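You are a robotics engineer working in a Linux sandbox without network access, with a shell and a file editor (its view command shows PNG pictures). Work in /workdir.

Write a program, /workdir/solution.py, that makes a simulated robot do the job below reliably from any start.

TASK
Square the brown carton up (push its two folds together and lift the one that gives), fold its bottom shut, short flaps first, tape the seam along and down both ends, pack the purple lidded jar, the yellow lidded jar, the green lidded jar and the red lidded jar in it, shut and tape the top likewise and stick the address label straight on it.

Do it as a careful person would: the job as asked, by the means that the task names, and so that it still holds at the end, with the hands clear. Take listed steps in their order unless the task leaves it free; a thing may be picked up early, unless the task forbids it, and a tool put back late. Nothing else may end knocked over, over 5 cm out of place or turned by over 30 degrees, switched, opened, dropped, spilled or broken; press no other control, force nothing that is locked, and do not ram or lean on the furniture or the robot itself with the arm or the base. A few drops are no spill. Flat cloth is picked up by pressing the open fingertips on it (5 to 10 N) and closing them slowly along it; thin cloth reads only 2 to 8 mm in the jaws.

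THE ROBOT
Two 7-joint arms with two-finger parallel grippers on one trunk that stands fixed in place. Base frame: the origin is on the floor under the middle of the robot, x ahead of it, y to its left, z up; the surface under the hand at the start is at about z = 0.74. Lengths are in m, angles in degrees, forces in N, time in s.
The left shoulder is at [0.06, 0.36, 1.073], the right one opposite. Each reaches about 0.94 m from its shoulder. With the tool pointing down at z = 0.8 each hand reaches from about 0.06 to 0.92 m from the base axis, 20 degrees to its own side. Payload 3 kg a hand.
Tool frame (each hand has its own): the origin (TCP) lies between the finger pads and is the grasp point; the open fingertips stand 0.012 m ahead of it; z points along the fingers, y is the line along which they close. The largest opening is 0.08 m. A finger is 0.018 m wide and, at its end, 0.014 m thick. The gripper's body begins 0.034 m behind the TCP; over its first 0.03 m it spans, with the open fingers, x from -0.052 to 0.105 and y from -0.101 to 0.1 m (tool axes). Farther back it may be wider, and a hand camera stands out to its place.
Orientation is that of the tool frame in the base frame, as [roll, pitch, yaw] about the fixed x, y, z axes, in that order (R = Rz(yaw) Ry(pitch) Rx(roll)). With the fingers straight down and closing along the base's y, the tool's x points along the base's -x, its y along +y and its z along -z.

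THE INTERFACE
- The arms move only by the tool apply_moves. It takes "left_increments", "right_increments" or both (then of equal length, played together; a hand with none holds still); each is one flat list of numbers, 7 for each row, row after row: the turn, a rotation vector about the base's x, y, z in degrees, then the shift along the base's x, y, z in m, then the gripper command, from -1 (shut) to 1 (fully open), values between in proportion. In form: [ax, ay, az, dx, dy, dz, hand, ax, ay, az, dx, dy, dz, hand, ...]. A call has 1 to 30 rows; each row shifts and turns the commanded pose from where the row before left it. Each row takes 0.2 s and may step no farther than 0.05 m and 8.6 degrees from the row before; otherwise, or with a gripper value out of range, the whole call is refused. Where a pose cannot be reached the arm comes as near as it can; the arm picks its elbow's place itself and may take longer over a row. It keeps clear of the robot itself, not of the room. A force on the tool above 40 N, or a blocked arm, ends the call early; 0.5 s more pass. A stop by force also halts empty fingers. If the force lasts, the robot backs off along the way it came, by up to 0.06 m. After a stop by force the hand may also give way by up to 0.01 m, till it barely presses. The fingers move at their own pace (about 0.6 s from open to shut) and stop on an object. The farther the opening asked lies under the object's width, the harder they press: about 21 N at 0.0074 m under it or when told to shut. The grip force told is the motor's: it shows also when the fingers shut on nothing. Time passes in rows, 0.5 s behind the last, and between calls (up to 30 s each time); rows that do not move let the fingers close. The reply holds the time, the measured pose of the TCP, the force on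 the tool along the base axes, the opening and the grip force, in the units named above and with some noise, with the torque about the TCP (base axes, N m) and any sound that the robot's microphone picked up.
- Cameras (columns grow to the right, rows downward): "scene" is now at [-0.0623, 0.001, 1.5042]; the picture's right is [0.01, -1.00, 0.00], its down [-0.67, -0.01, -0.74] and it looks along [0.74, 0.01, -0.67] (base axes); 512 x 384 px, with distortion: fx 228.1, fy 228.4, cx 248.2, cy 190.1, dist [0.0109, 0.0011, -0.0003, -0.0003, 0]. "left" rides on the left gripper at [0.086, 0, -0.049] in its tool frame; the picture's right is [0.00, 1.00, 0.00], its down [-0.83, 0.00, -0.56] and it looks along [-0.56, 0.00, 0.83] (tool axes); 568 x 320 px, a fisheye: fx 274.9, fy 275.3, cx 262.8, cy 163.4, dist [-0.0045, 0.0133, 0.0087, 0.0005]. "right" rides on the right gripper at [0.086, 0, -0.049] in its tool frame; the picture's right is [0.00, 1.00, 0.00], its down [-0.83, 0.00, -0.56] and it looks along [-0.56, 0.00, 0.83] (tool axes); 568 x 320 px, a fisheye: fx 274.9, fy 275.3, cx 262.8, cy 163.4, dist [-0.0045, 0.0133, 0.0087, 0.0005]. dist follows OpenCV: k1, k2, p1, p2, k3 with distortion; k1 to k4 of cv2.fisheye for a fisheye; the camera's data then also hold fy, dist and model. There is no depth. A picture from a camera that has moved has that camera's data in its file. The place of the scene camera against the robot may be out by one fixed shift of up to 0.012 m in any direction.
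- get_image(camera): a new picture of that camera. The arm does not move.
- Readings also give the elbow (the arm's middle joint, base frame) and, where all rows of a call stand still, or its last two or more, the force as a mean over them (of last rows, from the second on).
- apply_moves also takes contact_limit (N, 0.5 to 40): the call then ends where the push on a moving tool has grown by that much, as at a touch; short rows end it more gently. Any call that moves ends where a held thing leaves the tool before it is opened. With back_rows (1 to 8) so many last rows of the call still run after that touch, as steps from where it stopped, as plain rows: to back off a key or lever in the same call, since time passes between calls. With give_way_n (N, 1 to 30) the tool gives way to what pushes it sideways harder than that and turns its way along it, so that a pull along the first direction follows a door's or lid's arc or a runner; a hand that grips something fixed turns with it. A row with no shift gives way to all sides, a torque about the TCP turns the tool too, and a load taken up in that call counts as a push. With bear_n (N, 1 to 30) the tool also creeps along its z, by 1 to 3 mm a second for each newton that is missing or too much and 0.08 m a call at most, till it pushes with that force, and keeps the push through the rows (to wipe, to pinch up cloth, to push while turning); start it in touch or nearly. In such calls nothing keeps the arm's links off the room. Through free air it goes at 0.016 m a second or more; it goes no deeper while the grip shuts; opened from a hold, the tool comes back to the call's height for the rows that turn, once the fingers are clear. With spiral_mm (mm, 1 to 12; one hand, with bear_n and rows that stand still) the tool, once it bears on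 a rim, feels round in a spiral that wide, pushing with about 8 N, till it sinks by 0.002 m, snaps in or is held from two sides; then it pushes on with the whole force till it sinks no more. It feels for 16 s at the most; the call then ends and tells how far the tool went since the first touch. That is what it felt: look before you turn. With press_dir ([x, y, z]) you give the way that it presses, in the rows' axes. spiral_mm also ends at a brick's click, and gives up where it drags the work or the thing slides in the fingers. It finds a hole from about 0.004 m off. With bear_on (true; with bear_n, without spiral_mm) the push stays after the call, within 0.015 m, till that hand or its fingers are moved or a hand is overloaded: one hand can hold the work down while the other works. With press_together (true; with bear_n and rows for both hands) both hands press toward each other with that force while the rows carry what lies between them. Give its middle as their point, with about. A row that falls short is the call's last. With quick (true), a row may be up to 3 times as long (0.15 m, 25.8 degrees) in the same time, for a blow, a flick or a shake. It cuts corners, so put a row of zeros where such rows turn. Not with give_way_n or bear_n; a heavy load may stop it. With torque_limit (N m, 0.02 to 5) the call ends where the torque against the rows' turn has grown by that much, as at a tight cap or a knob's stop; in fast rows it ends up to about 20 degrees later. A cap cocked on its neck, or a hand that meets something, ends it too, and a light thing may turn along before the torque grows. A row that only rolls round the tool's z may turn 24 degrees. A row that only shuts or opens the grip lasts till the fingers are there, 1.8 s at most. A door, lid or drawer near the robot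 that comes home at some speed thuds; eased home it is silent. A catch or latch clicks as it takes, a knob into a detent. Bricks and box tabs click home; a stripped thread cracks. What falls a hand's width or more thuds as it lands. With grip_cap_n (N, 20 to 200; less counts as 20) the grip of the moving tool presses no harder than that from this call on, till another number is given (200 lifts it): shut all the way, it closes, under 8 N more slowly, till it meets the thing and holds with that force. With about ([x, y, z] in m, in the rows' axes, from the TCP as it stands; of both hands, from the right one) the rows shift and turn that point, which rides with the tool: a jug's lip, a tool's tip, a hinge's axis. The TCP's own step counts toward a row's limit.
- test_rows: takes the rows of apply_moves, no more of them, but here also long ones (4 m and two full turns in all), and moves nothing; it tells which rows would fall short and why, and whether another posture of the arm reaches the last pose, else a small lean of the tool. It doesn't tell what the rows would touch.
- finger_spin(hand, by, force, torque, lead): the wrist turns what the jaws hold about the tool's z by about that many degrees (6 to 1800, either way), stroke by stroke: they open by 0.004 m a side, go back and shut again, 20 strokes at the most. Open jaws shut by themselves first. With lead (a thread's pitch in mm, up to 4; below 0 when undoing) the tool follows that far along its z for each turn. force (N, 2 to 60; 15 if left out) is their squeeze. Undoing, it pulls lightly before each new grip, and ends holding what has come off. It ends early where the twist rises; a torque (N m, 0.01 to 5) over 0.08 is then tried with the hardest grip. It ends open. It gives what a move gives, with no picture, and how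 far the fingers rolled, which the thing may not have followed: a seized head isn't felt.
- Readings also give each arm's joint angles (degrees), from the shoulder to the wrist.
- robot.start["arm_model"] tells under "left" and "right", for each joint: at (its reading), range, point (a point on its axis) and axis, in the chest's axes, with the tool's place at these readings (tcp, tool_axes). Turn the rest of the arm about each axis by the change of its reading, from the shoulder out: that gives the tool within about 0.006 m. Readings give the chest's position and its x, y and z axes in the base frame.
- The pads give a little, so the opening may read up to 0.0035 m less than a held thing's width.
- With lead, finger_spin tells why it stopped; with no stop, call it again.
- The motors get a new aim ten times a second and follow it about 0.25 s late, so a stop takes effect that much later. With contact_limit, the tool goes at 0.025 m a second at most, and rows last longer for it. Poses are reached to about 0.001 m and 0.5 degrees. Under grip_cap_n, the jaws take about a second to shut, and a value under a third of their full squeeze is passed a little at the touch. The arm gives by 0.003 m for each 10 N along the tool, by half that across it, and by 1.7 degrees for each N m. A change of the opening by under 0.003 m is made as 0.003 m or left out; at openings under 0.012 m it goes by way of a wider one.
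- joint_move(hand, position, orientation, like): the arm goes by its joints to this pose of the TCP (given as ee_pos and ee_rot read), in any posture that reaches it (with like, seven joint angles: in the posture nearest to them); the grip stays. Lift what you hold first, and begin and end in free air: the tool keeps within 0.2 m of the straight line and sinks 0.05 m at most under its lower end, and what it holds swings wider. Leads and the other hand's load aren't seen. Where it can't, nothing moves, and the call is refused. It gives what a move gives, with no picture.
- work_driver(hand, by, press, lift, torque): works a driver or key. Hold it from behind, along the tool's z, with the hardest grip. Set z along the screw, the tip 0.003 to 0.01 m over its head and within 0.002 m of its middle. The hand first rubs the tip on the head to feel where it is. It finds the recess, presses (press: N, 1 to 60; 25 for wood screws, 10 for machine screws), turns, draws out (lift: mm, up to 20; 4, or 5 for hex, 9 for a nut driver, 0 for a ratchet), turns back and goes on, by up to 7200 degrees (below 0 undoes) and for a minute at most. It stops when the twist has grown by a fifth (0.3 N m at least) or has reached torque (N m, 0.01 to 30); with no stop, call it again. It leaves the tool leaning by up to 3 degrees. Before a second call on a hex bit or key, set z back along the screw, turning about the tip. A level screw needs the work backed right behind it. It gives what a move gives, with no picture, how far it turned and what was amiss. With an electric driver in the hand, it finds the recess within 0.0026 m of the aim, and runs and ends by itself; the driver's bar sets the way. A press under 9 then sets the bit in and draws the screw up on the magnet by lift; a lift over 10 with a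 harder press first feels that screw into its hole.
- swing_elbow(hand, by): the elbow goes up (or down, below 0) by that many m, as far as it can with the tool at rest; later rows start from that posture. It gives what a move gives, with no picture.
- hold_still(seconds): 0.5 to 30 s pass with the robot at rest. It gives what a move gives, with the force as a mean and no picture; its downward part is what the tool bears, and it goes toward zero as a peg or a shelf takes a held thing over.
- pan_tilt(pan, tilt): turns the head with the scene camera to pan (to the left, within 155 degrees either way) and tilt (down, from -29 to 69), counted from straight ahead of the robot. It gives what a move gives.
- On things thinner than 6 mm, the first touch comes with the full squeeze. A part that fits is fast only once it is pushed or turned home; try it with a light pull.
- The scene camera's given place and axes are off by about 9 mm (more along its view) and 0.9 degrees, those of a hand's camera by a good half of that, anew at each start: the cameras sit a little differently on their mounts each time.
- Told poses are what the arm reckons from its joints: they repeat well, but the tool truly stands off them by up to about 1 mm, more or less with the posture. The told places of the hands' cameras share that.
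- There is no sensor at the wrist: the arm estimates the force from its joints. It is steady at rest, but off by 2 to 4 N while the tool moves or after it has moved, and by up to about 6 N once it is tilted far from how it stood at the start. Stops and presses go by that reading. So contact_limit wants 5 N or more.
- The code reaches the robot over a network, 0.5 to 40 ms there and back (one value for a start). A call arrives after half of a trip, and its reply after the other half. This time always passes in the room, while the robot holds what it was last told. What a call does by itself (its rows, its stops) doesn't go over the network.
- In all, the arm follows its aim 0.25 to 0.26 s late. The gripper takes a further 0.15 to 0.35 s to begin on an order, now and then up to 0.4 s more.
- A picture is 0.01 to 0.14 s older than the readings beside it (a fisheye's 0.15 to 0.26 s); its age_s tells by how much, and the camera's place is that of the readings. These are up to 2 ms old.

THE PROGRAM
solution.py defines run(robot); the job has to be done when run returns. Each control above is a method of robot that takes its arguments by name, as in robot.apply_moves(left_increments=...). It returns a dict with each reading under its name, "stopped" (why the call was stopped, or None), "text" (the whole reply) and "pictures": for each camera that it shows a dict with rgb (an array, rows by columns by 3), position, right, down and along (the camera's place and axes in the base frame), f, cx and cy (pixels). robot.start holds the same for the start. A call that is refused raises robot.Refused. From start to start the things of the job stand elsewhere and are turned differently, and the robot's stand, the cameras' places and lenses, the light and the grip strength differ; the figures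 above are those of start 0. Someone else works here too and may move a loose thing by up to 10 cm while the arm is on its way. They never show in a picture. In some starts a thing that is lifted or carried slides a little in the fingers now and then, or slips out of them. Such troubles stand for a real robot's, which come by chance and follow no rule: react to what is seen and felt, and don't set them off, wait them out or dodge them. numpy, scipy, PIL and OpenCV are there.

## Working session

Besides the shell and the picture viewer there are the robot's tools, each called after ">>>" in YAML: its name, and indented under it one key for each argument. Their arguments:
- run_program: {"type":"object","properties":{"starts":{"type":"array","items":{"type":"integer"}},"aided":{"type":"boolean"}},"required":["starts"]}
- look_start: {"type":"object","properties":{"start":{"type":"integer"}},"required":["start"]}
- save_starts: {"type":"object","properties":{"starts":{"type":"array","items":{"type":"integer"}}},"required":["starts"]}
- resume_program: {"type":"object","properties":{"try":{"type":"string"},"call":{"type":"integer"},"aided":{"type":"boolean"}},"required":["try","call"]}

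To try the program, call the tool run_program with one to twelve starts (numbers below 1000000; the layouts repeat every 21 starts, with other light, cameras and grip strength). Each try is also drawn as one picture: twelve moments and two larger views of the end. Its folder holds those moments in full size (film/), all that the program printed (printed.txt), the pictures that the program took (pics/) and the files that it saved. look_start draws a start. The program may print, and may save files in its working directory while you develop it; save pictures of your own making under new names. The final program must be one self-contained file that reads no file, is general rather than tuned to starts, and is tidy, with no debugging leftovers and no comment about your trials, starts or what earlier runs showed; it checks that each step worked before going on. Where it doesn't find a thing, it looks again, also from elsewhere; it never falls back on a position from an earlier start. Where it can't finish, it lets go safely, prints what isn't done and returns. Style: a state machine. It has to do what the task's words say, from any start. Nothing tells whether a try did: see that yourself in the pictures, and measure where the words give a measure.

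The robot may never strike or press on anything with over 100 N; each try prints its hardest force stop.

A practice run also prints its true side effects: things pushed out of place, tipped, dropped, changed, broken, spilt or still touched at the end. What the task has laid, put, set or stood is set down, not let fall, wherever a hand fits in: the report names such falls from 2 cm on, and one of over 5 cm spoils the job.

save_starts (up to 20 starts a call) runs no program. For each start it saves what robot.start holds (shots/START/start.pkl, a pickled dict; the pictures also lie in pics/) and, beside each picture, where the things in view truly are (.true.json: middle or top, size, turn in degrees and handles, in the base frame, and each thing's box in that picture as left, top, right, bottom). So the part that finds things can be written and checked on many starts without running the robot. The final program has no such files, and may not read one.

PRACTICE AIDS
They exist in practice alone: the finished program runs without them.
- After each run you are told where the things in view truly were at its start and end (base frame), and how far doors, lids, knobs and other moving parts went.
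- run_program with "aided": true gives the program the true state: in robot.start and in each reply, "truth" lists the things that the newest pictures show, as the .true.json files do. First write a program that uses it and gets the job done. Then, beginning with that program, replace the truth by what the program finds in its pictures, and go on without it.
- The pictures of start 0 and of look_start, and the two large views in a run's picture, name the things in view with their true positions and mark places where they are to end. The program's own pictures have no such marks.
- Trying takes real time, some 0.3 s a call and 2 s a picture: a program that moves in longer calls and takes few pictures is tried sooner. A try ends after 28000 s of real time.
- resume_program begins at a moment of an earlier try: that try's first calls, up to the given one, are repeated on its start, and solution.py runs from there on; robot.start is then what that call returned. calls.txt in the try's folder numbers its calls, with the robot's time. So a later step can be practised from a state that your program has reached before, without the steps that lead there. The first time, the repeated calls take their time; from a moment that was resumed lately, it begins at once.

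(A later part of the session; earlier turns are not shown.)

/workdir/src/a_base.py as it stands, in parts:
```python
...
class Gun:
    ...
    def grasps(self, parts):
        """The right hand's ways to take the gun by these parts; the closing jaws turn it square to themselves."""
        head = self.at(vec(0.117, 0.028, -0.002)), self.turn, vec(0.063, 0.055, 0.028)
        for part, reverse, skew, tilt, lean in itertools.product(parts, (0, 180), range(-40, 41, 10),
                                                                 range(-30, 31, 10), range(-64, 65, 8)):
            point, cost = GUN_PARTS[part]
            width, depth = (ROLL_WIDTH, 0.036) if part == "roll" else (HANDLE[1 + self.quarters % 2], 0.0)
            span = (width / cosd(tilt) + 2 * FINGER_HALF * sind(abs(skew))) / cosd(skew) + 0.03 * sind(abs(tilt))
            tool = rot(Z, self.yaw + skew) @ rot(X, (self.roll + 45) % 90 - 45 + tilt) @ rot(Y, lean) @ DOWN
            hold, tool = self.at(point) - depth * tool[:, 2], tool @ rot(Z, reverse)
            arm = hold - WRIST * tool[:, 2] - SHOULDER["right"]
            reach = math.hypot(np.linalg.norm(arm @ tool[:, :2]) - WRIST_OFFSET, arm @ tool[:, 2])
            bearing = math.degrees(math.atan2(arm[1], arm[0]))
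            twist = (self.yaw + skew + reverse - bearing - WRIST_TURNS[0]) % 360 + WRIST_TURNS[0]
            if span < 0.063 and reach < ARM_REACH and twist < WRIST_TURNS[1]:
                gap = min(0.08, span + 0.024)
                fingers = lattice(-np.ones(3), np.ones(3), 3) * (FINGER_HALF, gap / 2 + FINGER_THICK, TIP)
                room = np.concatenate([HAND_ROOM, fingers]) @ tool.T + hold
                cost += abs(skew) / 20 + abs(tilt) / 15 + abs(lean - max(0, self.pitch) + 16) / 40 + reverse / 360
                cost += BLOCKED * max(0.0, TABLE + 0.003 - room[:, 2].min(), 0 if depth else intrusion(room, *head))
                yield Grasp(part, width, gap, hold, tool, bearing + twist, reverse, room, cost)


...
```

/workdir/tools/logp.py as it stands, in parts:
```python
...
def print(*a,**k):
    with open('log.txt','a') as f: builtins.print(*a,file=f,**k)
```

```bash
cd /workdir; cp -r src tmp/src_095; sed -i 's/gap = min(0.08, span + 0.024)/gap = min(0.08, span + 0.034)/' src/a_base.py; sed -i 's/^PATIENCE = {"take_stock": 36, "recover": 12, "seize_gun": 18, "slide_carton": 9}.*/# How often a state may be visited in one stage of the job; six times where it is not named here.\nPATIENCE = {"take_stock": 36, "recover": 12, "seize_gun": 18, "slide_carton": 9}/' src/c_job.py
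python3 tools/build.py final; awk 'length>120{print FILENAME": "FNR": "length}' solution.py; wc solution.py; grep -nE "truth|note|start [0-9]|open\(|pickle" solution.py
cat > tools/unused.py <<'EOF'
import ast,re,collections
s=open('/workdir/solution.py').read(); t=ast.parse(s)
names=collections.Counter(re.findall(r'[A-Za-z_]\w*',s))
for n in ast.walk(t):
    if isinstance(n,(ast.FunctionDef,ast.ClassDef)) and names[n.name]<2 and not n.name.startswith('__'): print('def',n.name)
    if isinstance(n,ast.Name) and isinstance(n.ctx,ast.Store) and names[n.id]<2: print('var',n.id)
    if isinstance(n,ast.Attribute) and isinstance(n.ctx,ast.Store) and names[n.attr]<2: print('attr',n.attr)
    if isinstance(n,ast.FunctionDef):
        loads={m.id for m in ast.walk(n) if isinstance(m,ast.Name) and isinstance(m.ctx,ast.Load)}
        for m in ast.walk(n):
            if isinstance(m,ast.Name) and isinstance(m.ctx,ast.Store) and m.id not in loads and m.id!='_': print('local',n.name,m.id)
        for a in n.args.args:
            if a.arg not in loads and a.arg!='self': print('arg',n.name,a.arg)
EOF
python3 tools/unused.py; sed -n 215,440p src/c_job.py
```

```text
 1908 11351 96191 solution.py
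def run
arg unhidden values
arg unhidden view
arg unfold views
            return "fetch_label" if carton.upright else "turn_over"
        if carton.shut:
            return "check_tape"
        if carton.upright and len(self.packed) < len(JARS):
            if max(long + short) > SPLAYED:
                return "splay_long" if max(long) > SPLAYED else "splay_short"
            self.packed = [colour for colour in JARS[:len(self.packed) + 1]
                           if self.eyes.in_carton(self.eyes.latest, colour, carton)]
            if len(self.packed) < len(JARS):
                return "take_jar"
        if min(long) > FOLDED:
            return "hold_shut"
        if min(short) > FOLDED:
            return "fold_long"
        if max(long) > SPLAYED:
            return "splay_long"
        return "raise_short" if min(short) < -FOLDED else "fold_short"

    def expect(self, flaps, angle):
        self.carton.flaps.update(dict.fromkeys(flaps.values(), angle))
        return "take_stock"

    # ---- squaring up

    def at_edge(self, angle=2.0):
        return Flat(vec(self.edge + 0.06, 0, 0), 0.0, angle)

    def on_work_spot(self, upright, spot=None):
        inset, y, yaw = spot or WORK_SPOT[upright]
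        return Carton(vec(self.edge + inset, y, 0), yaw, upright)

    def draw_near(self):
        """Slides the lying carton square to the table's edge, till its bottom flaps overhang it."""
        arms, flat, goal = self.arms, self.flat, self.at_edge(self.flat.angle)
        angle = flat.angle if flat.angle > 45 else 2.0
        spot, top = (-0.01, -0.015 - 0.07 * cosd(angle)), TABLE + 2 * CARD + 0.14 * sind(angle) + TIP
        arms.go(left=(vec(0.6, 0.25, 0.97),),
                right=[(flat.at(*spot, top + 0.1), flat.turn @ DOWN, OPEN), (flat.at(*spot, top + 0.011),)])
        arms.go(right=(flat.at(*spot, top - 0.006),), step=0.005)
        arms.go(right=(goal.at(*spot, top - 0.006), DOWN), step=0.015, turn=3)
        self.flat = goal
        return "size_up"

    def square_up(self):
        """Pushes the two folds together and lifts the right one, which gives."""
        arms, flat = self.arms, self.flat

        def left_tip(lean, squeeze):
            tool = flat.turn @ rot(X, -lean) @ DOWN
            return flat.at(0, 0.1237 - squeeze, TABLE - 0.0002) - tool @ vec(0, FINGER_THICK, TIP), tool

        def right_tip(angle, squeeze):
            height = TABLE + TIP + 0.0013 + 0.14 * (sind(angle) - 0.035)
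            return flat.at(0, -0.109 - 0.14 * cosd(angle) + squeeze, height), flat.turn @ DOWN

        arms.go(left=(flat.at(0, 0.125, 0.8), flat.turn @ DOWN, SHUT),
                right=(flat.at(0, -0.265, 0.8), flat.turn @ DOWN, SHUT))
        for left, right, step in ((0.762, 0.762, 0.02), (0.7545, 0.7545, 0.003), (0.7515, 0.7533, 0.001)):
            arms.go(left=(flat.at(0, 0.12, left),), right=(flat.at(0, -0.26, right),), step=step)
        squeeze = 0.0
        for _ in range(12):
            arms.go(left=left_tip(0, squeeze), right=right_tip(2, squeeze), step=0.004)
            push = (arms.force("left") - arms.force("right")) @ flat.turn[:, 1] / 2
            if push > 26:
                break
            squeeze += min(0.005, (29 - push) / 4000)
        for angle, lean, share in ((6, 0, 1), (12, 0, 1), (20, 0, 0.8), (30, 12, 0.5), (42, 19, 0.4), (55, 24, 0.35)):
            arms.go(left=left_tip(lean, squeeze * share), right=right_tip(angle, squeeze * share), step=0.005, turn=2)
        arms.wait(3)
        arms.go(right=[right_tip(angle, 0) for angle in (50, 40, 30, 22)], step=0.01)
        arms.go(left=arms.shifted("left", flat.turn @ vec(0, 0.02, 0.01)),
                right=arms.shifted("right", flat.turn @ vec(0, -0.03, 0)))
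        flat.angle = 22.0
        return "size_up"

    def pinch_flap(self):
        """Takes the carton by its lowest flap, where that overhangs the table."""
        arms, flat = self.arms, self.flat
        pinch, back = flat.at(-0.1055, -0.015, TABLE + CARD / 2), -flat.turn[:, 0]
        arms.go(left=(vec(0.45, 0.1, 0.95), DOWN, opening(0.016)), right=(flat.at(-0.05, -0.28, 0.95), DOWN))
        arms.swing("left", pinch + 0.06 * back + 0.03 * Z, flat.turn @ frame(X, Y), PINCH_POSTURE)
        arms.go(left=(pinch + 0.04 * back,))
        arms.go(left=(pinch,), step=0.015)
        arms.set_grip("left", SHUT)
        if not arms.holds("left", CARD):
            raise Setback("the flap is not between the fingers")
        return "crease" if flat.angle < SQUARE else "upend"

    def crease(self):
        """Bends the walls past square and holds them there, so that they stay square."""
        arms, flat = self.arms, self.flat

        def on_wall(angle):
            if angle < 90:
                return (flat.at(-0.02, -0.112 - 0.14 * cosd(angle), 0.754 + max(0.0, 0.14 * sind(angle) - 0.025)),)
            return (flat.at(-0.02, -0.110 - 0.11 * cosd(angle), 0.754 + 0.11 * sind(angle) + (angle - 90) / 20000),)

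        arms.go(right=[(flat.at(-0.02, -0.27, 0.92), flat.turn @ DOWN, SHUT), (flat.at(-0.02, -0.26, 0.775),)])
        arms.go(right=[on_wall(angle) for angle in (20, 30, 42, 55, 70, 85, 100, 112, 125, 132)], step=0.015)
        arms.wait(25)
        arms.go(right=[on_wall(angle) for angle in (120, 100, 80, 70)], step=0.03)
        flat.angle = 86.0
        flat.angle = self.find("opened carton", lambda views: self.eyes.flat(views, flat),
                               *({"right": (flat.at(-0.04, y, z), leaning(heading(-110), 0))}
                                 for y, z in ((-0.16, 1.05), (-0.25, 1.0)))).angle
        return "crease" if flat.angle < SQUARE else "upend"

    def upend(self):
        """Swings the carton up, till it hangs from the flap."""
        arms, flat = self.arms, self.flat
        pinch, tool = arms.aim["left"]
        ahead, across = flat.turn[:, 0], flat.turn[:, 1]
        arms.go(right=(vec(0.55, -0.44, 1.0), DOWN))
        self.grasp("carton", "left", CARD)
        arms.go(left=[(pinch + 0.06 * sind(a) * ahead + (0.04 + 0.226 * sind(a)) * Z, rot(across, a) @ tool)
                      for a in range(0, 91, 15)])
        return "stand_carton"

    def stand_carton(self):
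        """Stands the carton, bottom up, on the work spot."""
        carton = self.on_work_spot(upright=False)
        place = carton.at(0.007, -HALF_WIDTH, 0.0572)
        self.arms.go(left=(place + 0.04 * Z, frame(-Z, -carton.u)))
        self.arms.go(left=(place + 0.015 * Z,), step=0.01)
        self.carton = carton
        self.set_down(place)
        return "take_stock"

    # ---- flaps

    def press_flaps(self, flaps, angles, radius, face, lean, grip, step=0.015):
        """Takes both hands' fingertips along with their flaps; a pair gives left's and right's value."""
        self.arms.both(lambda h: [self.carton.on_flap(flaps[h], of(h, a), radius, face, of(h, lean)) + (grip,)
                                  for a in angles], step=step)

    def over_flaps(self, goal_of, grip):
        """Brings both hands over their goals beside the flaps, well apart on the way, and lowers them."""
        carton = self.carton

        def path(hand):
            position, tool = goal_of(hand)
            above = level(position, carton.lid[2] + 0.11)
            away = level(position - carton.lid, 0)
            wide = above + max(0.0, 0.125 - np.linalg.norm(away)) * unit(away)
            return [(wide, tool, grip), (above,)]

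        self.arms.both(path)
        self.arms.both(goal_of, step=0.02)

    def bend_out(self, flaps, lean, last_lean, farthest):
        carton = self.carton
        self.over_flaps(lambda h: carton.on_flap(flaps[h], max(0, carton.flaps[flaps[h]]),
                                                 0.055, -1, of(h, lean), 0.01), SHUT)
        for angle, share in ((-20, 0.25), (-45, 0.75), (-70, 1), (-90, 1)):
            self.press_flaps(flaps, (angle + 10, angle), 0.052, -1, between(lean, last_lean, share), SHUT)
        self.press_flaps(flaps, [between((-90, -90), farthest, 0.5), farthest], 0.052, -1, last_lean, SHUT)
        self.arms.wait(8)
        self.press_flaps(flaps, (-90, -70, -45), 0.052, -1, last_lean, SHUT, step=0.02)

    def splay_long(self):
        """Bends the long flaps outward, out of the way of the short ones and of the hand that packs."""
        upright = self.carton.upright
        self.bend_out(LONG_FLAP, (20, 20), (0, 0), (-118, -118) if upright else (-90, -90))
        return self.expect(LONG_FLAP, -70 if upright else -52)

    def splay_short(self):
        self.bend_out(SHORT_FLAP, (26, 8), (22, 0), (-125, -102))
        return self.expect(SHORT_FLAP, -65)

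    def beside(self, flap, lean):
        """Where a finger can come down outside a splayed flap without meeting it."""
        position, tool = self.carton.at_rim(flap, -78, 0.036, lean)
        return position + (0.012 + 0.036 * sind(max(lean, 0))) * self.carton.hinge(flap)[1], tool

    def catch(self, flap, lean, last_lean):
        """The path on which a finger comes from outside against a splayed flap's edge and raises it."""
        return [self.carton.at_rim(flap, angle, lap, between(lean, last_lean, share))
                for angle, lap, share in ((-78, 0.036, 0), (-66, 0.034, 0), (-55, 0.031, 0.15), (-42, 0.027, 0.4),
                                          (-30, 0.023, 0.7), (-15, 0.018, 1))]

    def raise_short(self):
        lean = (20, -14)
        self.over_flaps(lambda h: self.beside(SHORT_FLAP[h], of(h, lean)), SHUT)
        self.arms.both(lambda h: self.catch(SHORT_FLAP[h], of(h, lean), of(h, (24, 4))), step=0.01)
        self.press_flaps(SHORT_FLAP, (0, 20), 0.052, 1, (27, 7), SHUT, step=0.01)
        self.press_flaps(SHORT_FLAP, (35, 50), 0.052, 1, (34, 10), SHUT, step=0.01)
        self.arms.wait(3)
        self.press_flaps(SHORT_FLAP, (30, 10, -10), 0.055, 1, (28, 6), SHUT)
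        return self.expect(SHORT_FLAP, 6)

    def fold_short(self):
        """Open fingers, held square, also push the carton square; the hands lean out to keep the wrists apart."""
        grip = opening(0.06)
        self.over_flaps(lambda h: self.carton.on_flap(SHORT_FLAP[h], min(0, self.carton.flaps[SHORT_FLAP[h]]),
                                                      0.057, 1, of(h, (22, 1)), 0.012), grip)
        for angles, radius, lean in (((10, 20, 33), 0.052, (28, 8)), ((45, 58, 70), 0.05, (37, 13)),
                                     ((82,), 0.048, (39, 15)), ((92, 100), 0.045, (40, 16))):
            self.press_flaps(SHORT_FLAP, angles, radius, 1, lean, grip, step=0.01)
        self.arms.wait(8)
        self.press_flaps(SHORT_FLAP, (75, 50), 0.05, 1, (38, 13), grip, step=0.02)
        return self.expect(SHORT_FLAP, 55)

    def fold_one(self, hand, most_lean):
        arms, carton, flap = self.arms, self.carton, LONG_FLAP[hand]
        start, tool = self.beside(flap, 14)
        arms.move(hand, (level(start, carton.lid[2] + 0.08), tool, SHUT))
        arms.move(hand, (start,), step=0.02)
        arms.move(hand, self.catch(flap, 14, 14), step=0.01)
        for angle, radius, share in ((0, 0.055, 0.4), (24, 0.05, 0.6), (36, 0.05, 0.72), (50, 0.048, 0.86),
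                                     (65, 0.046, 1), (80, 0.045, 1), (90, 0.045, 1)):
            arms.move(hand, carton.on_flap(flap, angle, radius, 1, share * most_lean), step=0.008)

    def fold_long(self):
        """One hand holds both short flaps down while the other folds a long one onto them."""
        arms, carton = self.arms, self.carton
        tool = leaning(-carton.v, 3)
        arms.go(left=(carton.at(0, 0.16, 0.12),), right=(carton.at(0, -0.052, 0.08), tool, OPEN))
        arms.go(right=(carton.at(0, -0.052, 0.001),), step=0.008)
        self.fold_one("left", 38)
        arms.go(right=(carton.at(0, -0.072, 0.07),))
        self.fold_one("right", 34)
        arms.wait(10)
        self.press_flaps(LONG_FLAP, (70, 50), 0.045, 1, 34, SHUT, step=0.02)
        return self.expect(LONG_FLAP, 45)

    # ---- taping
```

```bash
cd /workdir; cp solution.py tmp/final_096.py
```

```text
(no output)
```

>>> run_program:
  starts: [84,85,86,87,88,89,90,91,92,93,94,95]
  aided: false

```text
start 84: the program ran to its end; ended at 932 s after 504 calls; force stops 0; side effects: none; picture: runs/096_start84/film.png
truly, at the start (base frame, m): brown carton middle [0.713, 0.023, 0.742], turned -82.0 degrees; purple lidded jar middle [0.771, 0.291, 0.782], turned -103.0 degrees; brown carton inside top [0.669, 0.017, 0.813], turned -82.0 degrees; yellow lidded jar middle [0.763, 0.201, 0.782], turned -85.0 degrees; green lidded jar middle [0.857, 0.283, 0.782], turned -90.0 degrees; red lidded jar middle [0.849, 0.193, 0.782], turned -107.0 degrees; address label middle [0.826, -0.281, 0.815], turned -85.0 degrees; brown carton back bottom flap middle [0.646, -0.127, 0.751], turned to 0.0 degrees (shut 90.0, open 0.0); brown carton back wall middle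 [0.732, -0.115, 0.751], turned to 178.0 degrees (shut 90.0, open 0.0); label feeder middle [0.852, -0.278, 0.777], turned -85.0 degrees; brown carton back top flap middle [0.817, -0.104, 0.751], turned to 0.0 degrees (shut 90.0, open 0.0); red tape gun middle [0.762, -0.451, 0.769], turned 14.0 degrees; brown carton front bottom flap middle [0.627, 0.012, 0.742], turned to 0.0 degrees (shut 90.0, open 0.0); brown carton left bottom flap middle [0.628, 0.037, 0.748], turned to 0.0 degrees (shut 90.0, open 0.0); brown carton left wall middle [0.71, 0.048, 0.748], turned to 2.0 degrees (shut 90.0, open 0.0); brown carton front top flap middle [0.799, 0.035, 0.742], turned to 0.0 degrees (shut 90.0, open 0.0)
truly, at the end (base frame, m): brown carton middle [0.63, -0.108, 0.792], turned 172.0 degrees; address label middle [0.632, -0.065, 0.845], turned -98.0 degrees; brown carton front top flap middle [0.635, -0.073, 0.843], turned to 90.3 degrees (shut 90.0, open 0.0); brown carton right top flap middle [0.577, -0.026, 0.839], turned to 89.9 degrees (shut 90.0, open 0.0); brown carton right wall middle [0.542, -0.022, 0.792], turned to 87.5 degrees (shut 90.0, open 0.0); brown carton left top flap middle [0.698, -0.047, 0.839], turned to 89.9 degrees (shut 90.0, open 0.0); brown carton back top flap middle [0.64, -0.001, 0.843], turned to 90.2 degrees (shut 90.0, open 0.0); brown carton back wall middle [0.645, 0.035, 0.792], turned to 92.5 degrees (shut 90.0, open 0.0); brown carton left wall middle [0.733, -0.051, 0.792], turned to 87.5 degrees (shut 90.0, open 0.0); red tape gun middle [0.774, -0.453, 0.769], turned 12.0 degrees; parcel board middle [0.81, 0.242, 0.745], turned -95.0 degrees; label feeder middle [0.852, -0.278, 0.777], turned -85.0 degrees
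truly, parts that move: brown carton back bottom flap turns from 90 (shut) to 0 (open) degrees: 0 at the start, -88.4 to 90.5 on the way, 90 at the end; brown carton back wall turns from 90 (shut) to 0 (open) degrees: 178 at the start, 46.2 to 178 on the way, 92.5 at the end; brown carton back top flap turns from 90 (shut) to 0 (open) degrees: 0 at the start, -118 to 90.6 on the way, 90.2 at the end; brown carton front bottom flap turns from 90 (shut) to 0 (open) degrees: 0 at the start, -88.4 to 90.3 on the way, 90 at the end; brown carton left bottom flap turns from 90 (shut) to 0 (open) degrees: 0 at the start, 0 to 103.3 on the way, 89.7 at the end; brown carton left wall turns from 90 (shut) to 0 (open) degrees: 2 at the start, 2 to 133.8 on the way, 87.5 at the end; brown carton front top flap turns from 90 (shut) to 0 (open) degrees: 0 at the start, -119 to 90.3 on the way, 90.3 at the end; brown carton left top flap turns from 90 (shut) to 0 (open) degrees: 0 at the start, -102 to 101.4 on the way, 89.9 at the end

start 85: the program ran to its end; ended at 921 s after 504 calls; force stops 0; side effects: none; picture: runs/096_start85/film.png
truly, at the start (base frame, m): purple lidded jar middle [0.762, 0.29, 0.782], turned -98.0 degrees; brown carton inside top [0.681, 0.017, 0.813], turned -105.0 degrees; yellow lidded jar middle [0.762, 0.2, 0.782], turned -80.0 degrees; green lidded jar middle [0.848, 0.29, 0.782], turned -85.0 degrees; red lidded jar middle [0.848, 0.2, 0.782], turned -102.0 degrees; address label middle [0.849, -0.3, 0.815], turned -83.0 degrees; brown carton back bottom flap middle [0.605, -0.108, 0.751], turned to 0.0 degrees (shut 90.0, open 0.0); brown carton back wall middle [0.688, -0.13, 0.751], turned to 178.0 degrees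 (shut 90.0, open 0.0); brown carton back top flap middle [0.772, -0.152, 0.751], turned to 0.0 degrees (shut 90.0, open 0.0); brown carton front bottom flap middle [0.64, 0.028, 0.742], turned to 0.0 degrees (shut 90.0, open 0.0); brown carton left bottom flap middle [0.65, 0.051, 0.748], turned to 0.0 degrees (shut 90.0, open 0.0); parcel board middle [0.805, 0.245, 0.745], turned -90.0 degrees; brown carton left wall middle [0.73, 0.03, 0.748], turned to 2.0 degrees (shut 90.0, open 0.0)
truly, at the end (base frame, m): brown carton middle [0.632, -0.106, 0.792], turned 173.0 degrees; address label middle [0.636, -0.062, 0.845], turned -97.0 degrees; brown carton front top flap middle [0.636, -0.071, 0.843], turned to 90.3 degrees (shut 90.0, open 0.0); brown carton right top flap middle [0.578, -0.026, 0.839], turned to 89.9 degrees (shut 90.0, open 0.0); brown carton right wall middle [0.543, -0.023, 0.792], turned to 88.1 degrees (shut 90.0, open 0.0); brown carton left top flap middle [0.699, -0.043, 0.839], turned to 89.9 degrees (shut 90.0, open 0.0); brown carton back top flap middle [0.641, 0.001, 0.843], turned to 90.2 degrees (shut 90.0, open 0.0); brown carton back wall middle [0.645, 0.037, 0.792], turned to 91.9 degrees (shut 90.0, open 0.0); red tape gun middle [0.758, -0.437, 0.769], turned 14.0 degrees; brown carton left wall middle [0.735, -0.047, 0.792], turned to 88.1 degrees (shut 90.0, open 0.0); parcel board middle [0.805, 0.245, 0.745], turned -90.0 degrees
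truly, parts that move: brown carton back bottom flap turns from 90 (shut) to 0 (open) degrees: 0 at the start, -88.4 to 90.5 on the way, 90 at the end; brown carton back wall turns from 90 (shut) to 0 (open) degrees: 178 at the start, 46.4 to 178 on the way, 91.9 at the end; brown carton back top flap turns from 90 (shut) to 0 (open) degrees: 0 at the start, -118.2 to 90.6 on the way, 90.2 at the end; brown carton front bottom flap turns from 90 (shut) to 0 (open) degrees: 0 at the start, -88.3 to 90.3 on the way, 90 at the end; brown carton left bottom flap turns from 90 (shut) to 0 (open) degrees: 0 at the start, 0 to 103.3 on the way, 89.7 at the end; brown carton left wall turns from 90 (shut) to 0 (open) degrees: 2 at the start, 2 to 90 on the way, 88.1 at the end; brown carton right bottom flap turns from 90 (shut) to 0 (open) degrees: -0 at the start, -0 to 99.8 on the way, 89.7 at the end; brown carton right wall turns from 90 (shut) to 0 (open) degrees: 2 at the start, 2 to 133.6 on the way, 88.1 at the end

start 86: the program ran to its end; ended at 922 s after 502 calls; force stops 0; side effects: none; picture: runs/096_start86/film.png
truly, at the start (base frame, m): brown carton middle [0.735, 0.008, 0.742], turned -83.0 degrees; purple lidded jar middle [0.752, 0.287, 0.782], turned -87.0 degrees; brown carton inside top [0.691, 0.003, 0.813], turned -83.0 degrees; yellow lidded jar middle [0.769, 0.199, 0.782], turned -69.0 degrees; green lidded jar middle [0.836, 0.303, 0.782], turned -74.0 degrees; red lidded jar middle [0.854, 0.215, 0.782], turned -91.0 degrees; address label middle [0.851, -0.284, 0.815], turned -87.0 degrees; brown carton back bottom flap middle [0.665, -0.141, 0.751], turned to 0.0 degrees (shut 90.0, open 0.0); brown carton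 back wall middle [0.751, -0.131, 0.751], turned to 178.0 degrees (shut 90.0, open 0.0); brown carton front bottom flap middle [0.649, -0.002, 0.742], turned to 0.0 degrees (shut 90.0, open 0.0); brown carton back top flap middle [0.837, -0.121, 0.751], turned to 0.0 degrees (shut 90.0, open 0.0); brown carton left bottom flap middle [0.65, 0.024, 0.748], turned to 0.0 degrees (shut 90.0, open 0.0); brown carton left wall middle [0.732, 0.033, 0.748], turned to 2.0 degrees (shut 90.0, open 0.0); label feeder middle [0.877, -0.283, 0.777], turned -87.0 degrees; parcel board middle [0.803, 0.251, 0.745], turned -79.0 degrees; brown carton front top flap middle [0.821, 0.018, 0.742], turned to 0.0 degrees (shut 90.0, open 0.0)
truly, at the end (base frame, m): brown carton middle [0.633, -0.107, 0.792], turned 172.0 degrees; address label middle [0.635, -0.062, 0.845], turned -98.0 degrees; brown carton front top flap middle [0.638, -0.071, 0.843], turned to 90.3 degrees (shut 90.0, open 0.0); brown carton right top flap middle [0.58, -0.025, 0.839], turned to 89.9 degrees (shut 90.0, open 0.0); brown carton right wall middle [0.545, -0.021, 0.792], turned to 87.5 degrees (shut 90.0, open 0.0); brown carton left top flap middle [0.701, -0.045, 0.839], turned to 89.9 degrees (shut 90.0, open 0.0); brown carton back top flap middle [0.643, 0.001, 0.843], turned to 90.2 degrees (shut 90.0, open 0.0); brown carton back wall middle [0.648, 0.036, 0.792], turned to 92.5 degrees (shut 90.0, open 0.0); red tape gun middle [0.745, -0.425, 0.769], turned 11.0 degrees; brown carton left wall middle [0.736, -0.048, 0.792], turned to 87.5 degrees (shut 90.0, open 0.0); parcel board middle [0.803, 0.251, 0.745], turned -79.0 degrees
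truly, parts that move: brown carton back bottom flap turns from 90 (shut) to 0 (open) degrees: 0 at the start, -88.2 to 90.5 on the way, 90 at the end; brown carton back wall turns from 90 (shut) to 0 (open) degrees: 178 at the start, 45.5 to 178 on the way, 92.5 at the end; brown carton front bottom flap turns from 90 (shut) to 0 (open) degrees: 0 at the start, -88.1 to 90.3 on the way, 90 at the end; brown carton back top flap turns from 90 (shut) to 0 (open) degrees: 0 at the start, -118 to 90.6 on the way, 90.2 at the end; brown carton left bottom flap turns from 90 (shut) to 0 (open) degrees: 0 at the start, 0 to 104.1 on the way, 89.7 at the end; brown carton left wall turns from 90 (shut) to 0 (open) degrees: 2 at the start, 2 to 91 on the way, 87.5 at the end; brown carton front top flap turns from 90 (shut) to 0 (open) degrees: 0 at the start, -119.1 to 90.3 on the way, 90.3 at the end; brown carton left top flap turns from 90 (shut) to 0 (open) degrees: 0 at the start, -102.6 to 102.7 on the way, 89.9 at the end

start 87: the program ran to its end; ended at 936 s after 498 calls; force stops 0; side effects: none; picture: runs/096_start87/film.png
truly, at the start (base frame, m): purple lidded jar middle [0.748, 0.287, 0.782], turned -85.0 degrees; brown carton inside top [0.678, 0.004, 0.813], turned -103.0 degrees; yellow lidded jar middle [0.768, 0.199, 0.782], turned -67.0 degrees; green lidded jar middle [0.832, 0.306, 0.782], turned -72.0 degrees; red lidded jar middle [0.852, 0.218, 0.782], turned -89.0 degrees; address label middle [0.848, -0.295, 0.815], turned -93.0 degrees; brown carton back bottom flap middle [0.606, -0.123, 0.751], turned to 0.0 degrees (shut 90.0, open 0.0); brown carton right bottom flap middle [0.604, -0.148, 0.744], turned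 to -0.0 degrees (shut 90.0, open 0.0); brown carton back wall middle [0.69, -0.142, 0.751], turned to 178.0 degrees (shut 90.0, open 0.0); brown carton front bottom flap middle [0.637, 0.014, 0.742], turned to 0.0 degrees (shut 90.0, open 0.0); brown carton left bottom flap middle [0.647, 0.037, 0.748], turned to 0.0 degrees (shut 90.0, open 0.0); brown carton back top flap middle [0.774, -0.162, 0.751], turned to 0.0 degrees (shut 90.0, open 0.0); brown carton left wall middle [0.727, 0.018, 0.748], turned to 2.0 degrees (shut 90.0, open 0.0); brown carton front top flap middle [0.806, -0.026, 0.742], turned to 0.0 degrees (shut 90.0, open 0.0); brown carton left top flap middle [0.807, 0.0, 0.748], turned to 0.0 degrees (shut 90.0, open 0.0); red tape gun middle [0.745, -0.425, 0.769], turned 10.0 degrees
truly, at the end (base frame, m): brown carton middle [0.635, -0.109, 0.792], turned 173.0 degrees; address label middle [0.641, -0.066, 0.845], turned -97.0 degrees; brown carton front top flap middle [0.64, -0.073, 0.843], turned to 90.3 degrees (shut 90.0, open 0.0); brown carton right top flap middle [0.581, -0.028, 0.839], turned to 89.9 degrees (shut 90.0, open 0.0); brown carton right wall middle [0.546, -0.025, 0.792], turned to 87.6 degrees (shut 90.0, open 0.0); brown carton left top flap middle [0.702, -0.046, 0.839], turned to 89.9 degrees (shut 90.0, open 0.0); brown carton back top flap middle [0.643, -0.001, 0.843], turned to 90.2 degrees (shut 90.0, open 0.0); brown carton back wall middle [0.648, 0.034, 0.792], turned to 92.4 degrees (shut 90.0, open 0.0); red tape gun middle [0.751, -0.425, 0.769], turned 9.0 degrees; parcel board middle [0.8, 0.253, 0.745], turned -77.0 degrees; brown carton left wall middle [0.738, -0.049, 0.792], turned to 87.6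 degrees (shut 90.0, open 0.0)
truly, parts that move: brown carton back bottom flap turns from 90 (shut) to 0 (open) degrees: 0 at the start, -88.9 to 90.3 on the way, 90 at the end; brown carton right bottom flap turns from 90 (shut) to 0 (open) degrees: -0 at the start, -0 to 98.2 on the way, 89.7 at the end; brown carton back wall turns from 90 (shut) to 0 (open) degrees: 178 at the start, 47 to 178 on the way, 92.4 at the end; brown carton front bottom flap turns from 90 (shut) to 0 (open) degrees: 0 at the start, -86.6 to 90.3 on the way, 90 at the end; brown carton left bottom flap turns from 90 (shut) to 0 (open) degrees: 0 at the start, 0 to 104.3 on the way, 89.7 at the end; brown carton back top flap turns from 90 (shut) to 0 (open) degrees: 0 at the start, -118.2 to 90.5 on the way, 90.2 at the end; brown carton left wall turns from 90 (shut) to 0 (open) degrees: 2 at the start, 2 to 89.3 on the way, 87.6 at the end; brown carton front top flap turns from 90 (shut) to 0 (open) degrees: 0 at the start, -117.2 to 90.3 on the way, 90.3 at the end

start 88: the program ran to its end; ended at 935 s after 508 calls; force stops 0; side effects: none; picture: runs/096_start88/film.png
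truly, at the start (base frame, m): brown carton middle [0.711, 0.034, 0.742], turned -99.0 degrees; purple lidded jar middle [0.756, 0.294, 0.782], turned -98.0 degrees; brown carton inside top [0.667, 0.041, 0.813], turned -99.0 degrees; yellow lidded jar middle [0.756, 0.204, 0.782], turned -80.0 degrees; green lidded jar middle [0.842, 0.293, 0.782], turned -85.0 degrees; red lidded jar middle [0.842, 0.203, 0.782], turned -102.0 degrees; address label middle [0.828, -0.273, 0.815], turned -88.0 degrees; brown carton back bottom flap middle [0.604, -0.091, 0.751], turned to 0.0 degrees (shut 90.0, open 0.0); brown carton back wall middle [0.69, -0.104, 0.751], turned to 178.0 degrees (shut 90.0, open 0.0); brown carton back top flap middle [0.775, -0.118, 0.751], turned to 0.0 degrees (shut 90.0, open 0.0); brown carton front bottom flap middle [0.626, 0.047, 0.742], turned to 0.0 degrees (shut 90.0, open 0.0); brown carton left bottom flap middle [0.634, 0.071, 0.748], turned to 0.0 degrees (shut 90.0, open 0.0); brown carton left wall middle [0.715, 0.059, 0.748], turned to 2.0 degrees (shut 90.0, open 0.0); brown carton front top flap middle [0.797, 0.02, 0.742], turned to 0.0 degrees (shut 90.0, open 0.0); brown carton left top flap middle [0.797, 0.046, 0.748], turned to 0.0 degrees (shut 90.0, open 0.0); label feeder middle [0.854, -0.272, 0.777], turned -88.0 degrees
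truly, at the end (base frame, m): brown carton middle [0.63, -0.106, 0.792], turned 172.0 degrees; address label middle [0.632, -0.062, 0.845], turned -98.0 degrees; brown carton front top flap middle [0.635, -0.071, 0.843], turned to 90.3 degrees (shut 90.0, open 0.0); brown carton right top flap middle [0.577, -0.025, 0.839], turned to 89.9 degrees (shut 90.0, open 0.0); brown carton right wall middle [0.541, -0.021, 0.792], turned to 87.4 degrees (shut 90.0, open 0.0); brown carton left top flap middle [0.697, -0.045, 0.839], turned to 89.9 degrees (shut 90.0, open 0.0); brown carton back top flap middle [0.639, 0.001, 0.843], turned to 90.2 degrees (shut 90.0, open 0.0); brown carton back wall middle [0.644, 0.037, 0.792], turned to 92.6 degrees (shut 90.0, open 0.0); red tape gun middle [0.755, -0.451, 0.769], turned 12.0 degrees; brown carton left wall middle [0.733, -0.048, 0.792], turned to 87.4 degrees (shut 90.0, open 0.0); parcel board middle [0.799, 0.249, 0.745], turned -90.0 degrees
truly, parts that move: brown carton back bottom flap turns from 90 (shut) to 0 (open) degrees: 0 at the start, -88.5 to 90.3 on the way, 90 at the end; brown carton back wall turns from 90 (shut) to 0 (open) degrees: 178 at the start, 46.2 to 178 on the way, 92.6 at the end; brown carton back top flap turns from 90 (shut) to 0 (open) degrees: 0 at the start, -118.3 to 90.5 on the way, 90.2 at the end; brown carton front bottom flap turns from 90 (shut) to 0 (open) degrees: 0 at the start, -88.2 to 90.3 on the way, 90 at the end; brown carton left bottom flap turns from 90 (shut) to 0 (open) degrees: 0 at the start, 0 to 104.1 on the way, 89.7 at the end; brown carton left wall turns from 90 (shut) to 0 (open) degrees: 2 at the start, 2 to 90.1 on the way, 87.4 at the end; brown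 carton front top flap turns from 90 (shut) to 0 (open) degrees: 0 at the start, -117.6 to 90.3 on the way, 90.3 at the end; brown carton left top flap turns from 90 (shut) to 0 (open) degrees: 0 at the start, -102.7 to 99.9 on the way, 89.9 at the end

start 89: the program ran to its end; ended at 929 s after 499 calls; force stops 0; side effects: none; picture: runs/096_start89/film.png
truly, at the start (base frame, m): brown carton middle [0.723, 0.013, 0.742], turned -83.0 degrees; purple lidded jar middle [0.765, 0.3, 0.782], turned -103.0 degrees; brown carton inside top [0.679, 0.008, 0.813], turned -83.0 degrees; yellow lidded jar middle [0.757, 0.21, 0.782], turned -85.0 degrees; green lidded jar middle [0.851, 0.292, 0.782], turned -90.0 degrees; red lidded jar middle [0.842, 0.202, 0.782], turned -107.0 degrees; address label middle [0.834, -0.285, 0.815], turned -82.0 degrees; brown carton back bottom flap middle [0.655, -0.136, 0.751], turned to 0.0 degrees (shut 90.0, open 0.0); brown carton back wall middle [0.74, -0.126, 0.751], turned to 178.0 degrees (shut 90.0, open 0.0); label feeder middle [0.859, -0.282, 0.777], turned -82.0 degrees; brown carton back top flap middle [0.826, -0.115, 0.751], turned to 0.0 degrees (shut 90.0, open 0.0); brown carton front bottom flap middle [0.638, 0.003, 0.742], turned to 0.0 degrees (shut 90.0, open 0.0); red tape gun middle [0.745, -0.425, 0.769], turned 10.0 degrees; brown carton left bottom flap middle [0.639, 0.028, 0.748], turned to 0.0 degrees (shut 90.0, open 0.0); brown carton left wall middle [0.72, 0.038, 0.748], turned to 2.0 degrees (shut 90.0, open 0.0); brown carton front top flap middle [0.809, 0.024, 0.742], turned to 0.0 degrees (shut 90.0, open 0.0)
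truly, at the end (base frame, m): brown carton middle [0.63, -0.106, 0.792], turned 172.0 degrees; address label middle [0.633, -0.063, 0.845], turned -98.0 degrees; brown carton front top flap middle [0.635, -0.071, 0.843], turned to 90.3 degrees (shut 90.0, open 0.0); brown carton right top flap middle [0.577, -0.025, 0.839], turned to 89.9 degrees (shut 90.0, open 0.0); brown carton right wall middle [0.542, -0.021, 0.792], turned to 87.8 degrees (shut 90.0, open 0.0); brown carton left top flap middle [0.698, -0.045, 0.839], turned to 89.9 degrees (shut 90.0, open 0.0); brown carton back top flap middle [0.64, 0.001, 0.843], turned to 90.2 degrees (shut 90.0, open 0.0); brown carton back wall middle [0.645, 0.037, 0.792], turned to 92.2 degrees (shut 90.0, open 0.0); red tape gun middle [0.751, -0.424, 0.769], turned 10.0 degrees; brown carton left wall middle [0.734, -0.048, 0.792], turned to 87.8 degrees (shut 90.0, open 0.0); parcel board middle [0.804, 0.251, 0.745], turned -95.0 degrees
truly, parts that move: brown carton back bottom flap turns from 90 (shut) to 0 (open) degrees: 0 at the start, -87.8 to 90.3 on the way, 90 at the end; brown carton back wall turns from 90 (shut) to 0 (open) degrees: 178 at the start, 47.3 to 178 on the way, 92.2 at the end; brown carton back top flap turns from 90 (shut) to 0 (open) degrees: 0 at the start, -118.2 to 90.6 on the way, 90.2 at the end; brown carton front bottom flap turns from 90 (shut) to 0 (open) degrees: 0 at the start, -88.8 to 90.3 on the way, 90 at the end; brown carton left bottom flap turns from 90 (shut) to 0 (open) degrees: 0 at the start, 0 to 103.6 on the way, 89.7 at the end; brown carton left wall turns from 90 (shut) to 0 (open) degrees: 2 at the start, 2 to 89.3 on the way, 87.8 at the end; brown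 carton front top flap turns from 90 (shut) to 0 (open) degrees: 0 at the start, -118.2 to 90.3 on the way, 90.3 at the end; brown carton right bottom flap turns from 90 (shut) to 0 (open) degrees: -0 at the start, -0 to 101.3 on the way, 89.7 at the end

start 90: the program ran to its end; ended at 946 s after 508 calls; force stops 0; side effects: none; picture: runs/096_start90/film.png
truly, at the start (base frame, m): brown carton middle [0.711, 0.029, 0.742], turned -89.0 degrees; purple lidded jar middle [0.779, 0.29, 0.782], turned -101.0 degrees; brown carton inside top [0.667, 0.028, 0.813], turned -89.0 degrees; yellow lidded jar middle [0.775, 0.2, 0.782], turned -83.0 degrees; green lidded jar middle [0.865, 0.286, 0.782], turned -88.0 degrees; red lidded jar middle [0.861, 0.196, 0.782], turned -105.0 degrees; address label middle [0.825, -0.29, 0.815], turned -83.0 degrees; brown carton back bottom flap middle [0.627, -0.112, 0.751], turned to 0.0 degrees (shut 90.0, open 0.0); brown carton back wall middle [0.713, -0.111, 0.751], turned to 178.0 degrees (shut 90.0, open 0.0); brown carton front bottom flap middle [0.625, 0.027, 0.742], turned to 0.0 degrees (shut 90.0, open 0.0); brown carton left bottom flap middle [0.629, 0.053, 0.748], turned to 0.0 degrees (shut 90.0, open 0.0); brown carton back top flap middle [0.8, -0.11, 0.751], turned to 0.0 degrees (shut 90.0, open 0.0); brown carton left wall middle [0.711, 0.054, 0.748], turned to 2.0 degrees (shut 90.0, open 0.0); parcel board middle [0.82, 0.243, 0.745], turned -93.0 degrees; label feeder middle [0.851, -0.287, 0.777], turned -83.0 degrees; red tape gun middle [0.762, -0.463, 0.769], turned 17.0 degrees
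truly, at the end (base frame, m): brown carton middle [0.628, -0.108, 0.792], turned 172.0 degrees; address label middle [0.631, -0.063, 0.845], turned -98.0 degrees; brown carton front top flap middle [0.633, -0.073, 0.843], turned to 90.3 degrees (shut 90.0, open 0.0); brown carton right top flap middle [0.575, -0.026, 0.839], turned to 89.9 degrees (shut 90.0, open 0.0); brown carton right wall middle [0.54, -0.022, 0.792], turned to 87.5 degrees (shut 90.0, open 0.0); brown carton left top flap middle [0.696, -0.047, 0.839], turned to 89.9 degrees (shut 90.0, open 0.0); brown carton back top flap middle [0.638, 0.0, 0.843], turned to 90.2 degrees (shut 90.0, open 0.0); brown carton back wall middle [0.643, 0.035, 0.792], turned to 92.5 degrees (shut 90.0, open 0.0); brown carton left wall middle [0.731, -0.05, 0.792], turned to 87.5 degrees (shut 90.0, open 0.0); red tape gun middle [0.766, -0.462, 0.769], turned 16.0 degrees; parcel board middle [0.82, 0.243, 0.745], turned -93.0 degrees; label feeder middle [0.851, -0.287, 0.777], turned -83.0 degrees
truly, parts that move: brown carton back bottom flap turns from 90 (shut) to 0 (open) degrees: 0 at the start, -89.5 to 90.5 on the way, 90 at the end; brown carton back wall turns from 90 (shut) to 0 (open) degrees: 178 at the start, 46.9 to 178 on the way, 92.5 at the end; brown carton front bottom flap turns from 90 (shut) to 0 (open) degrees: 0 at the start, -88.8 to 90.3 on the way, 90 at the end; brown carton left bottom flap turns from 90 (shut) to 0 (open) degrees: 0 at the start, 0 to 106.1 on the way, 89.7 at the end; brown carton back top flap turns from 90 (shut) to 0 (open) degrees: 0 at the start, -120.2 to 90.6 on the way, 90.2 at the end; brown carton left wall turns from 90 (shut) to 0 (open) degrees: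 2 at the start, 2 to 89.3 on the way, 87.5 at the end; brown carton left top flap turns from 90 (shut) to 0 (open) degrees: 0 at the start, -102.8 to 102.6 on the way, 89.9 at the end; brown carton right bottom flap turns from 90 (shut) to 0 (open) degrees: -0 at the start, -0 to 100.4 on the way, 89.7 at the end

start 91: the program ran to its end; ended at 934 s after 504 calls; force stops 0; side effects: none; picture: runs/096_start91/film.png
truly, at the start (base frame, m): purple lidded jar middle [0.762, 0.287, 0.782], turned -100.0 degrees; brown carton inside top [0.695, 0.027, 0.813], turned -95.0 degrees; yellow lidded jar middle [0.759, 0.197, 0.782], turned -82.0 degrees; green lidded jar middle [0.848, 0.283, 0.782], turned -87.0 degrees; red lidded jar middle [0.845, 0.194, 0.782], turned -104.0 degrees; address label middle [0.83, -0.277, 0.815], turned -90.0 degrees; brown carton back bottom flap middle [0.642, -0.109, 0.751], turned to 0.0 degrees (shut 90.0, open 0.0); brown carton back wall middle [0.729, -0.116, 0.751], turned to 178.0 degrees (shut 90.0, open 0.0); brown carton front bottom flap middle [0.654, 0.031, 0.742], turned to 0.0 degrees (shut 90.0, open 0.0); brown carton left bottom flap middle [0.66, 0.055, 0.748], turned to 0.0 degrees (shut 90.0, open 0.0); brown carton back top flap middle [0.815, -0.123, 0.751], turned to 0.0 degrees (shut 90.0, open 0.0); brown carton left wall middle [0.742, 0.049, 0.748], turned to 2.0 degrees (shut 90.0, open 0.0); label feeder middle [0.856, -0.277, 0.777], turned -90.0 degrees; brown carton front top flap middle [0.826, 0.017, 0.742], turned to 0.0 degrees (shut 90.0, open 0.0); brown carton left top flap middle [0.824, 0.042, 0.748], turned to 0.0 degrees (shut 90.0, open 0.0); red tape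 gun middle [0.741, -0.461, 0.769], turned 4.0 degrees
truly, at the end (base frame, m): brown carton middle [0.635, -0.109, 0.792], turned 171.0 degrees; address label middle [0.638, -0.066, 0.845], turned -99.0 degrees; brown carton front top flap middle [0.641, -0.073, 0.843], turned to 90.3 degrees (shut 90.0, open 0.0); brown carton right top flap middle [0.584, -0.026, 0.839], turned to 89.9 degrees (shut 90.0, open 0.0); brown carton right wall middle [0.548, -0.022, 0.792], turned to 87.5 degrees (shut 90.0, open 0.0); brown carton left top flap middle [0.704, -0.048, 0.839], turned to 89.9 degrees (shut 90.0, open 0.0); brown carton back top flap middle [0.647, -0.001, 0.843], turned to 90.2 degrees (shut 90.0, open 0.0); brown carton back wall middle [0.652, 0.034, 0.792], turned to 92.5 degrees (shut 90.0, open 0.0); red tape gun middle [0.748, -0.462, 0.769], turned 3.0 degrees; brown carton left wall middle [0.739, -0.053, 0.792], turned to 87.5 degrees (shut 90.0, open 0.0); parcel board middle [0.804, 0.24, 0.745], turned -92.0 degrees
truly, parts that move: brown carton back bottom flap turns from 90 (shut) to 0 (open) degrees: 0 at the start, -88.8 to 90.6 on the way, 90 at the end; brown carton back wall turns from 90 (shut) to 0 (open) degrees: 178 at the start, 47.5 to 178 on the way, 92.5 at the end; brown carton front bottom flap turns from 90 (shut) to 0 (open) degrees: 0 at the start, -89 to 90.3 on the way, 90 at the end; brown carton left bottom flap turns from 90 (shut) to 0 (open) degrees: 0 at the start, 0 to 104.4 on the way, 89.7 at the end; brown carton back top flap turns from 90 (shut) to 0 (open) degrees: 0 at the start, -118.3 to 90.5 on the way, 90.2 at the end; brown carton left wall turns from 90 (shut) to 0 (open) degrees: 2 at the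 start, 2 to 88.4 on the way, 87.5 at the end; brown carton front top flap turns from 90 (shut) to 0 (open) degrees: 0 at the start, -118.1 to 90.3 on the way, 90.3 at the end; brown carton left top flap turns from 90 (shut) to 0 (open) degrees: 0 at the start, -102.5 to 101.2 on the way, 89.9 at the end

start 92: the program ran to its end; ended at 939 s after 499 calls; force stops 0; side effects: none; picture: runs/096_start92/film.png
truly, at the start (base frame, m): brown carton middle [0.711, 0.019, 0.742], turned -85.0 degrees; purple lidded jar middle [0.76, 0.311, 0.782], turned -96.0 degrees; brown carton inside top [0.666, 0.015, 0.813], turned -85.0 degrees; yellow lidded jar middle [0.764, 0.221, 0.782], turned -78.0 degrees; green lidded jar middle [0.846, 0.314, 0.782], turned -83.0 degrees; red lidded jar middle [0.85, 0.224, 0.782], turned -100.0 degrees; address label middle [0.836, -0.275, 0.815], turned -99.0 degrees; brown carton right bottom flap middle [0.642, -0.152, 0.744], turned to -0.0 degrees (shut 90.0, open 0.0); brown carton back bottom flap middle [0.636, -0.127, 0.751], turned to 0.0 degrees (shut 90.0, open 0.0); brown carton back wall middle [0.722, -0.121, 0.751], turned to 178.0 degrees (shut 90.0, open 0.0); brown carton back top flap middle [0.808, -0.114, 0.751], turned to 0.0 degrees (shut 90.0, open 0.0); label feeder middle [0.861, -0.279, 0.777], turned -99.0 degrees; brown carton front bottom flap middle [0.625, 0.012, 0.742], turned to 0.0 degrees (shut 90.0, open 0.0); red tape gun middle [0.759, -0.447, 0.769], turned 15.0 degrees; brown carton left bottom flap middle [0.627, 0.037, 0.748], turned to 0.0 degrees (shut 90.0, open 0.0); brown carton left wall middle [0.709, 0.044, 0.748], turned to 2.0 degrees (shut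 90.0, open 0.0)
truly, at the end (base frame, m): brown carton middle [0.634, -0.106, 0.792], turned 173.0 degrees; address label middle [0.637, -0.063, 0.845], turned -97.0 degrees; brown carton front top flap middle [0.639, -0.071, 0.843], turned to 90.3 degrees (shut 90.0, open 0.0); brown carton right top flap middle [0.581, -0.027, 0.839], turned to 89.9 degrees (shut 90.0, open 0.0); brown carton right wall middle [0.545, -0.023, 0.792], turned to 88.4 degrees (shut 90.0, open 0.0); brown carton left top flap middle [0.702, -0.043, 0.839], turned to 89.9 degrees (shut 90.0, open 0.0); brown carton back top flap middle [0.644, 0.001, 0.843], turned to 90.2 degrees (shut 90.0, open 0.0); brown carton back wall middle [0.648, 0.037, 0.792], turned to 91.6 degrees (shut 90.0, open 0.0); red tape gun middle [0.766, -0.444, 0.769], turned 15.0 degrees; brown carton left wall middle [0.737, -0.047, 0.792], turned to 88.4 degrees (shut 90.0, open 0.0); parcel board middle [0.805, 0.267, 0.745], turned -88.0 degrees
truly, parts that move: brown carton right bottom flap turns from 90 (shut) to 0 (open) degrees: -0 at the start, -0 to 100.5 on the way, 89.7 at the end; brown carton back bottom flap turns from 90 (shut) to 0 (open) degrees: 0 at the start, -88.9 to 90.6 on the way, 90 at the end; brown carton back wall turns from 90 (shut) to 0 (open) degrees: 178 at the start, 46.7 to 178 on the way, 91.6 at the end; brown carton back top flap turns from 90 (shut) to 0 (open) degrees: 0 at the start, -118.2 to 90.6 on the way, 90.2 at the end; brown carton front bottom flap turns from 90 (shut) to 0 (open) degrees: 0 at the start, -89.1 to 90.3 on the way, 90 at the end; brown carton left bottom flap turns from 90 (shut) to 0 (open) degrees: 0 at the start, 0 to 104.5 on the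 way, 89.7 at the end; brown carton left wall turns from 90 (shut) to 0 (open) degrees: 2 at the start, 2 to 89.9 on the way, 88.4 at the end; brown carton left top flap turns from 90 (shut) to 0 (open) degrees: 0 at the start, -102.5 to 101 on the way, 89.9 at the end

start 93: the program ran to its end; ended at 921 s after 502 calls; force stops 0; side effects: none; picture: runs/096_start93/film.png
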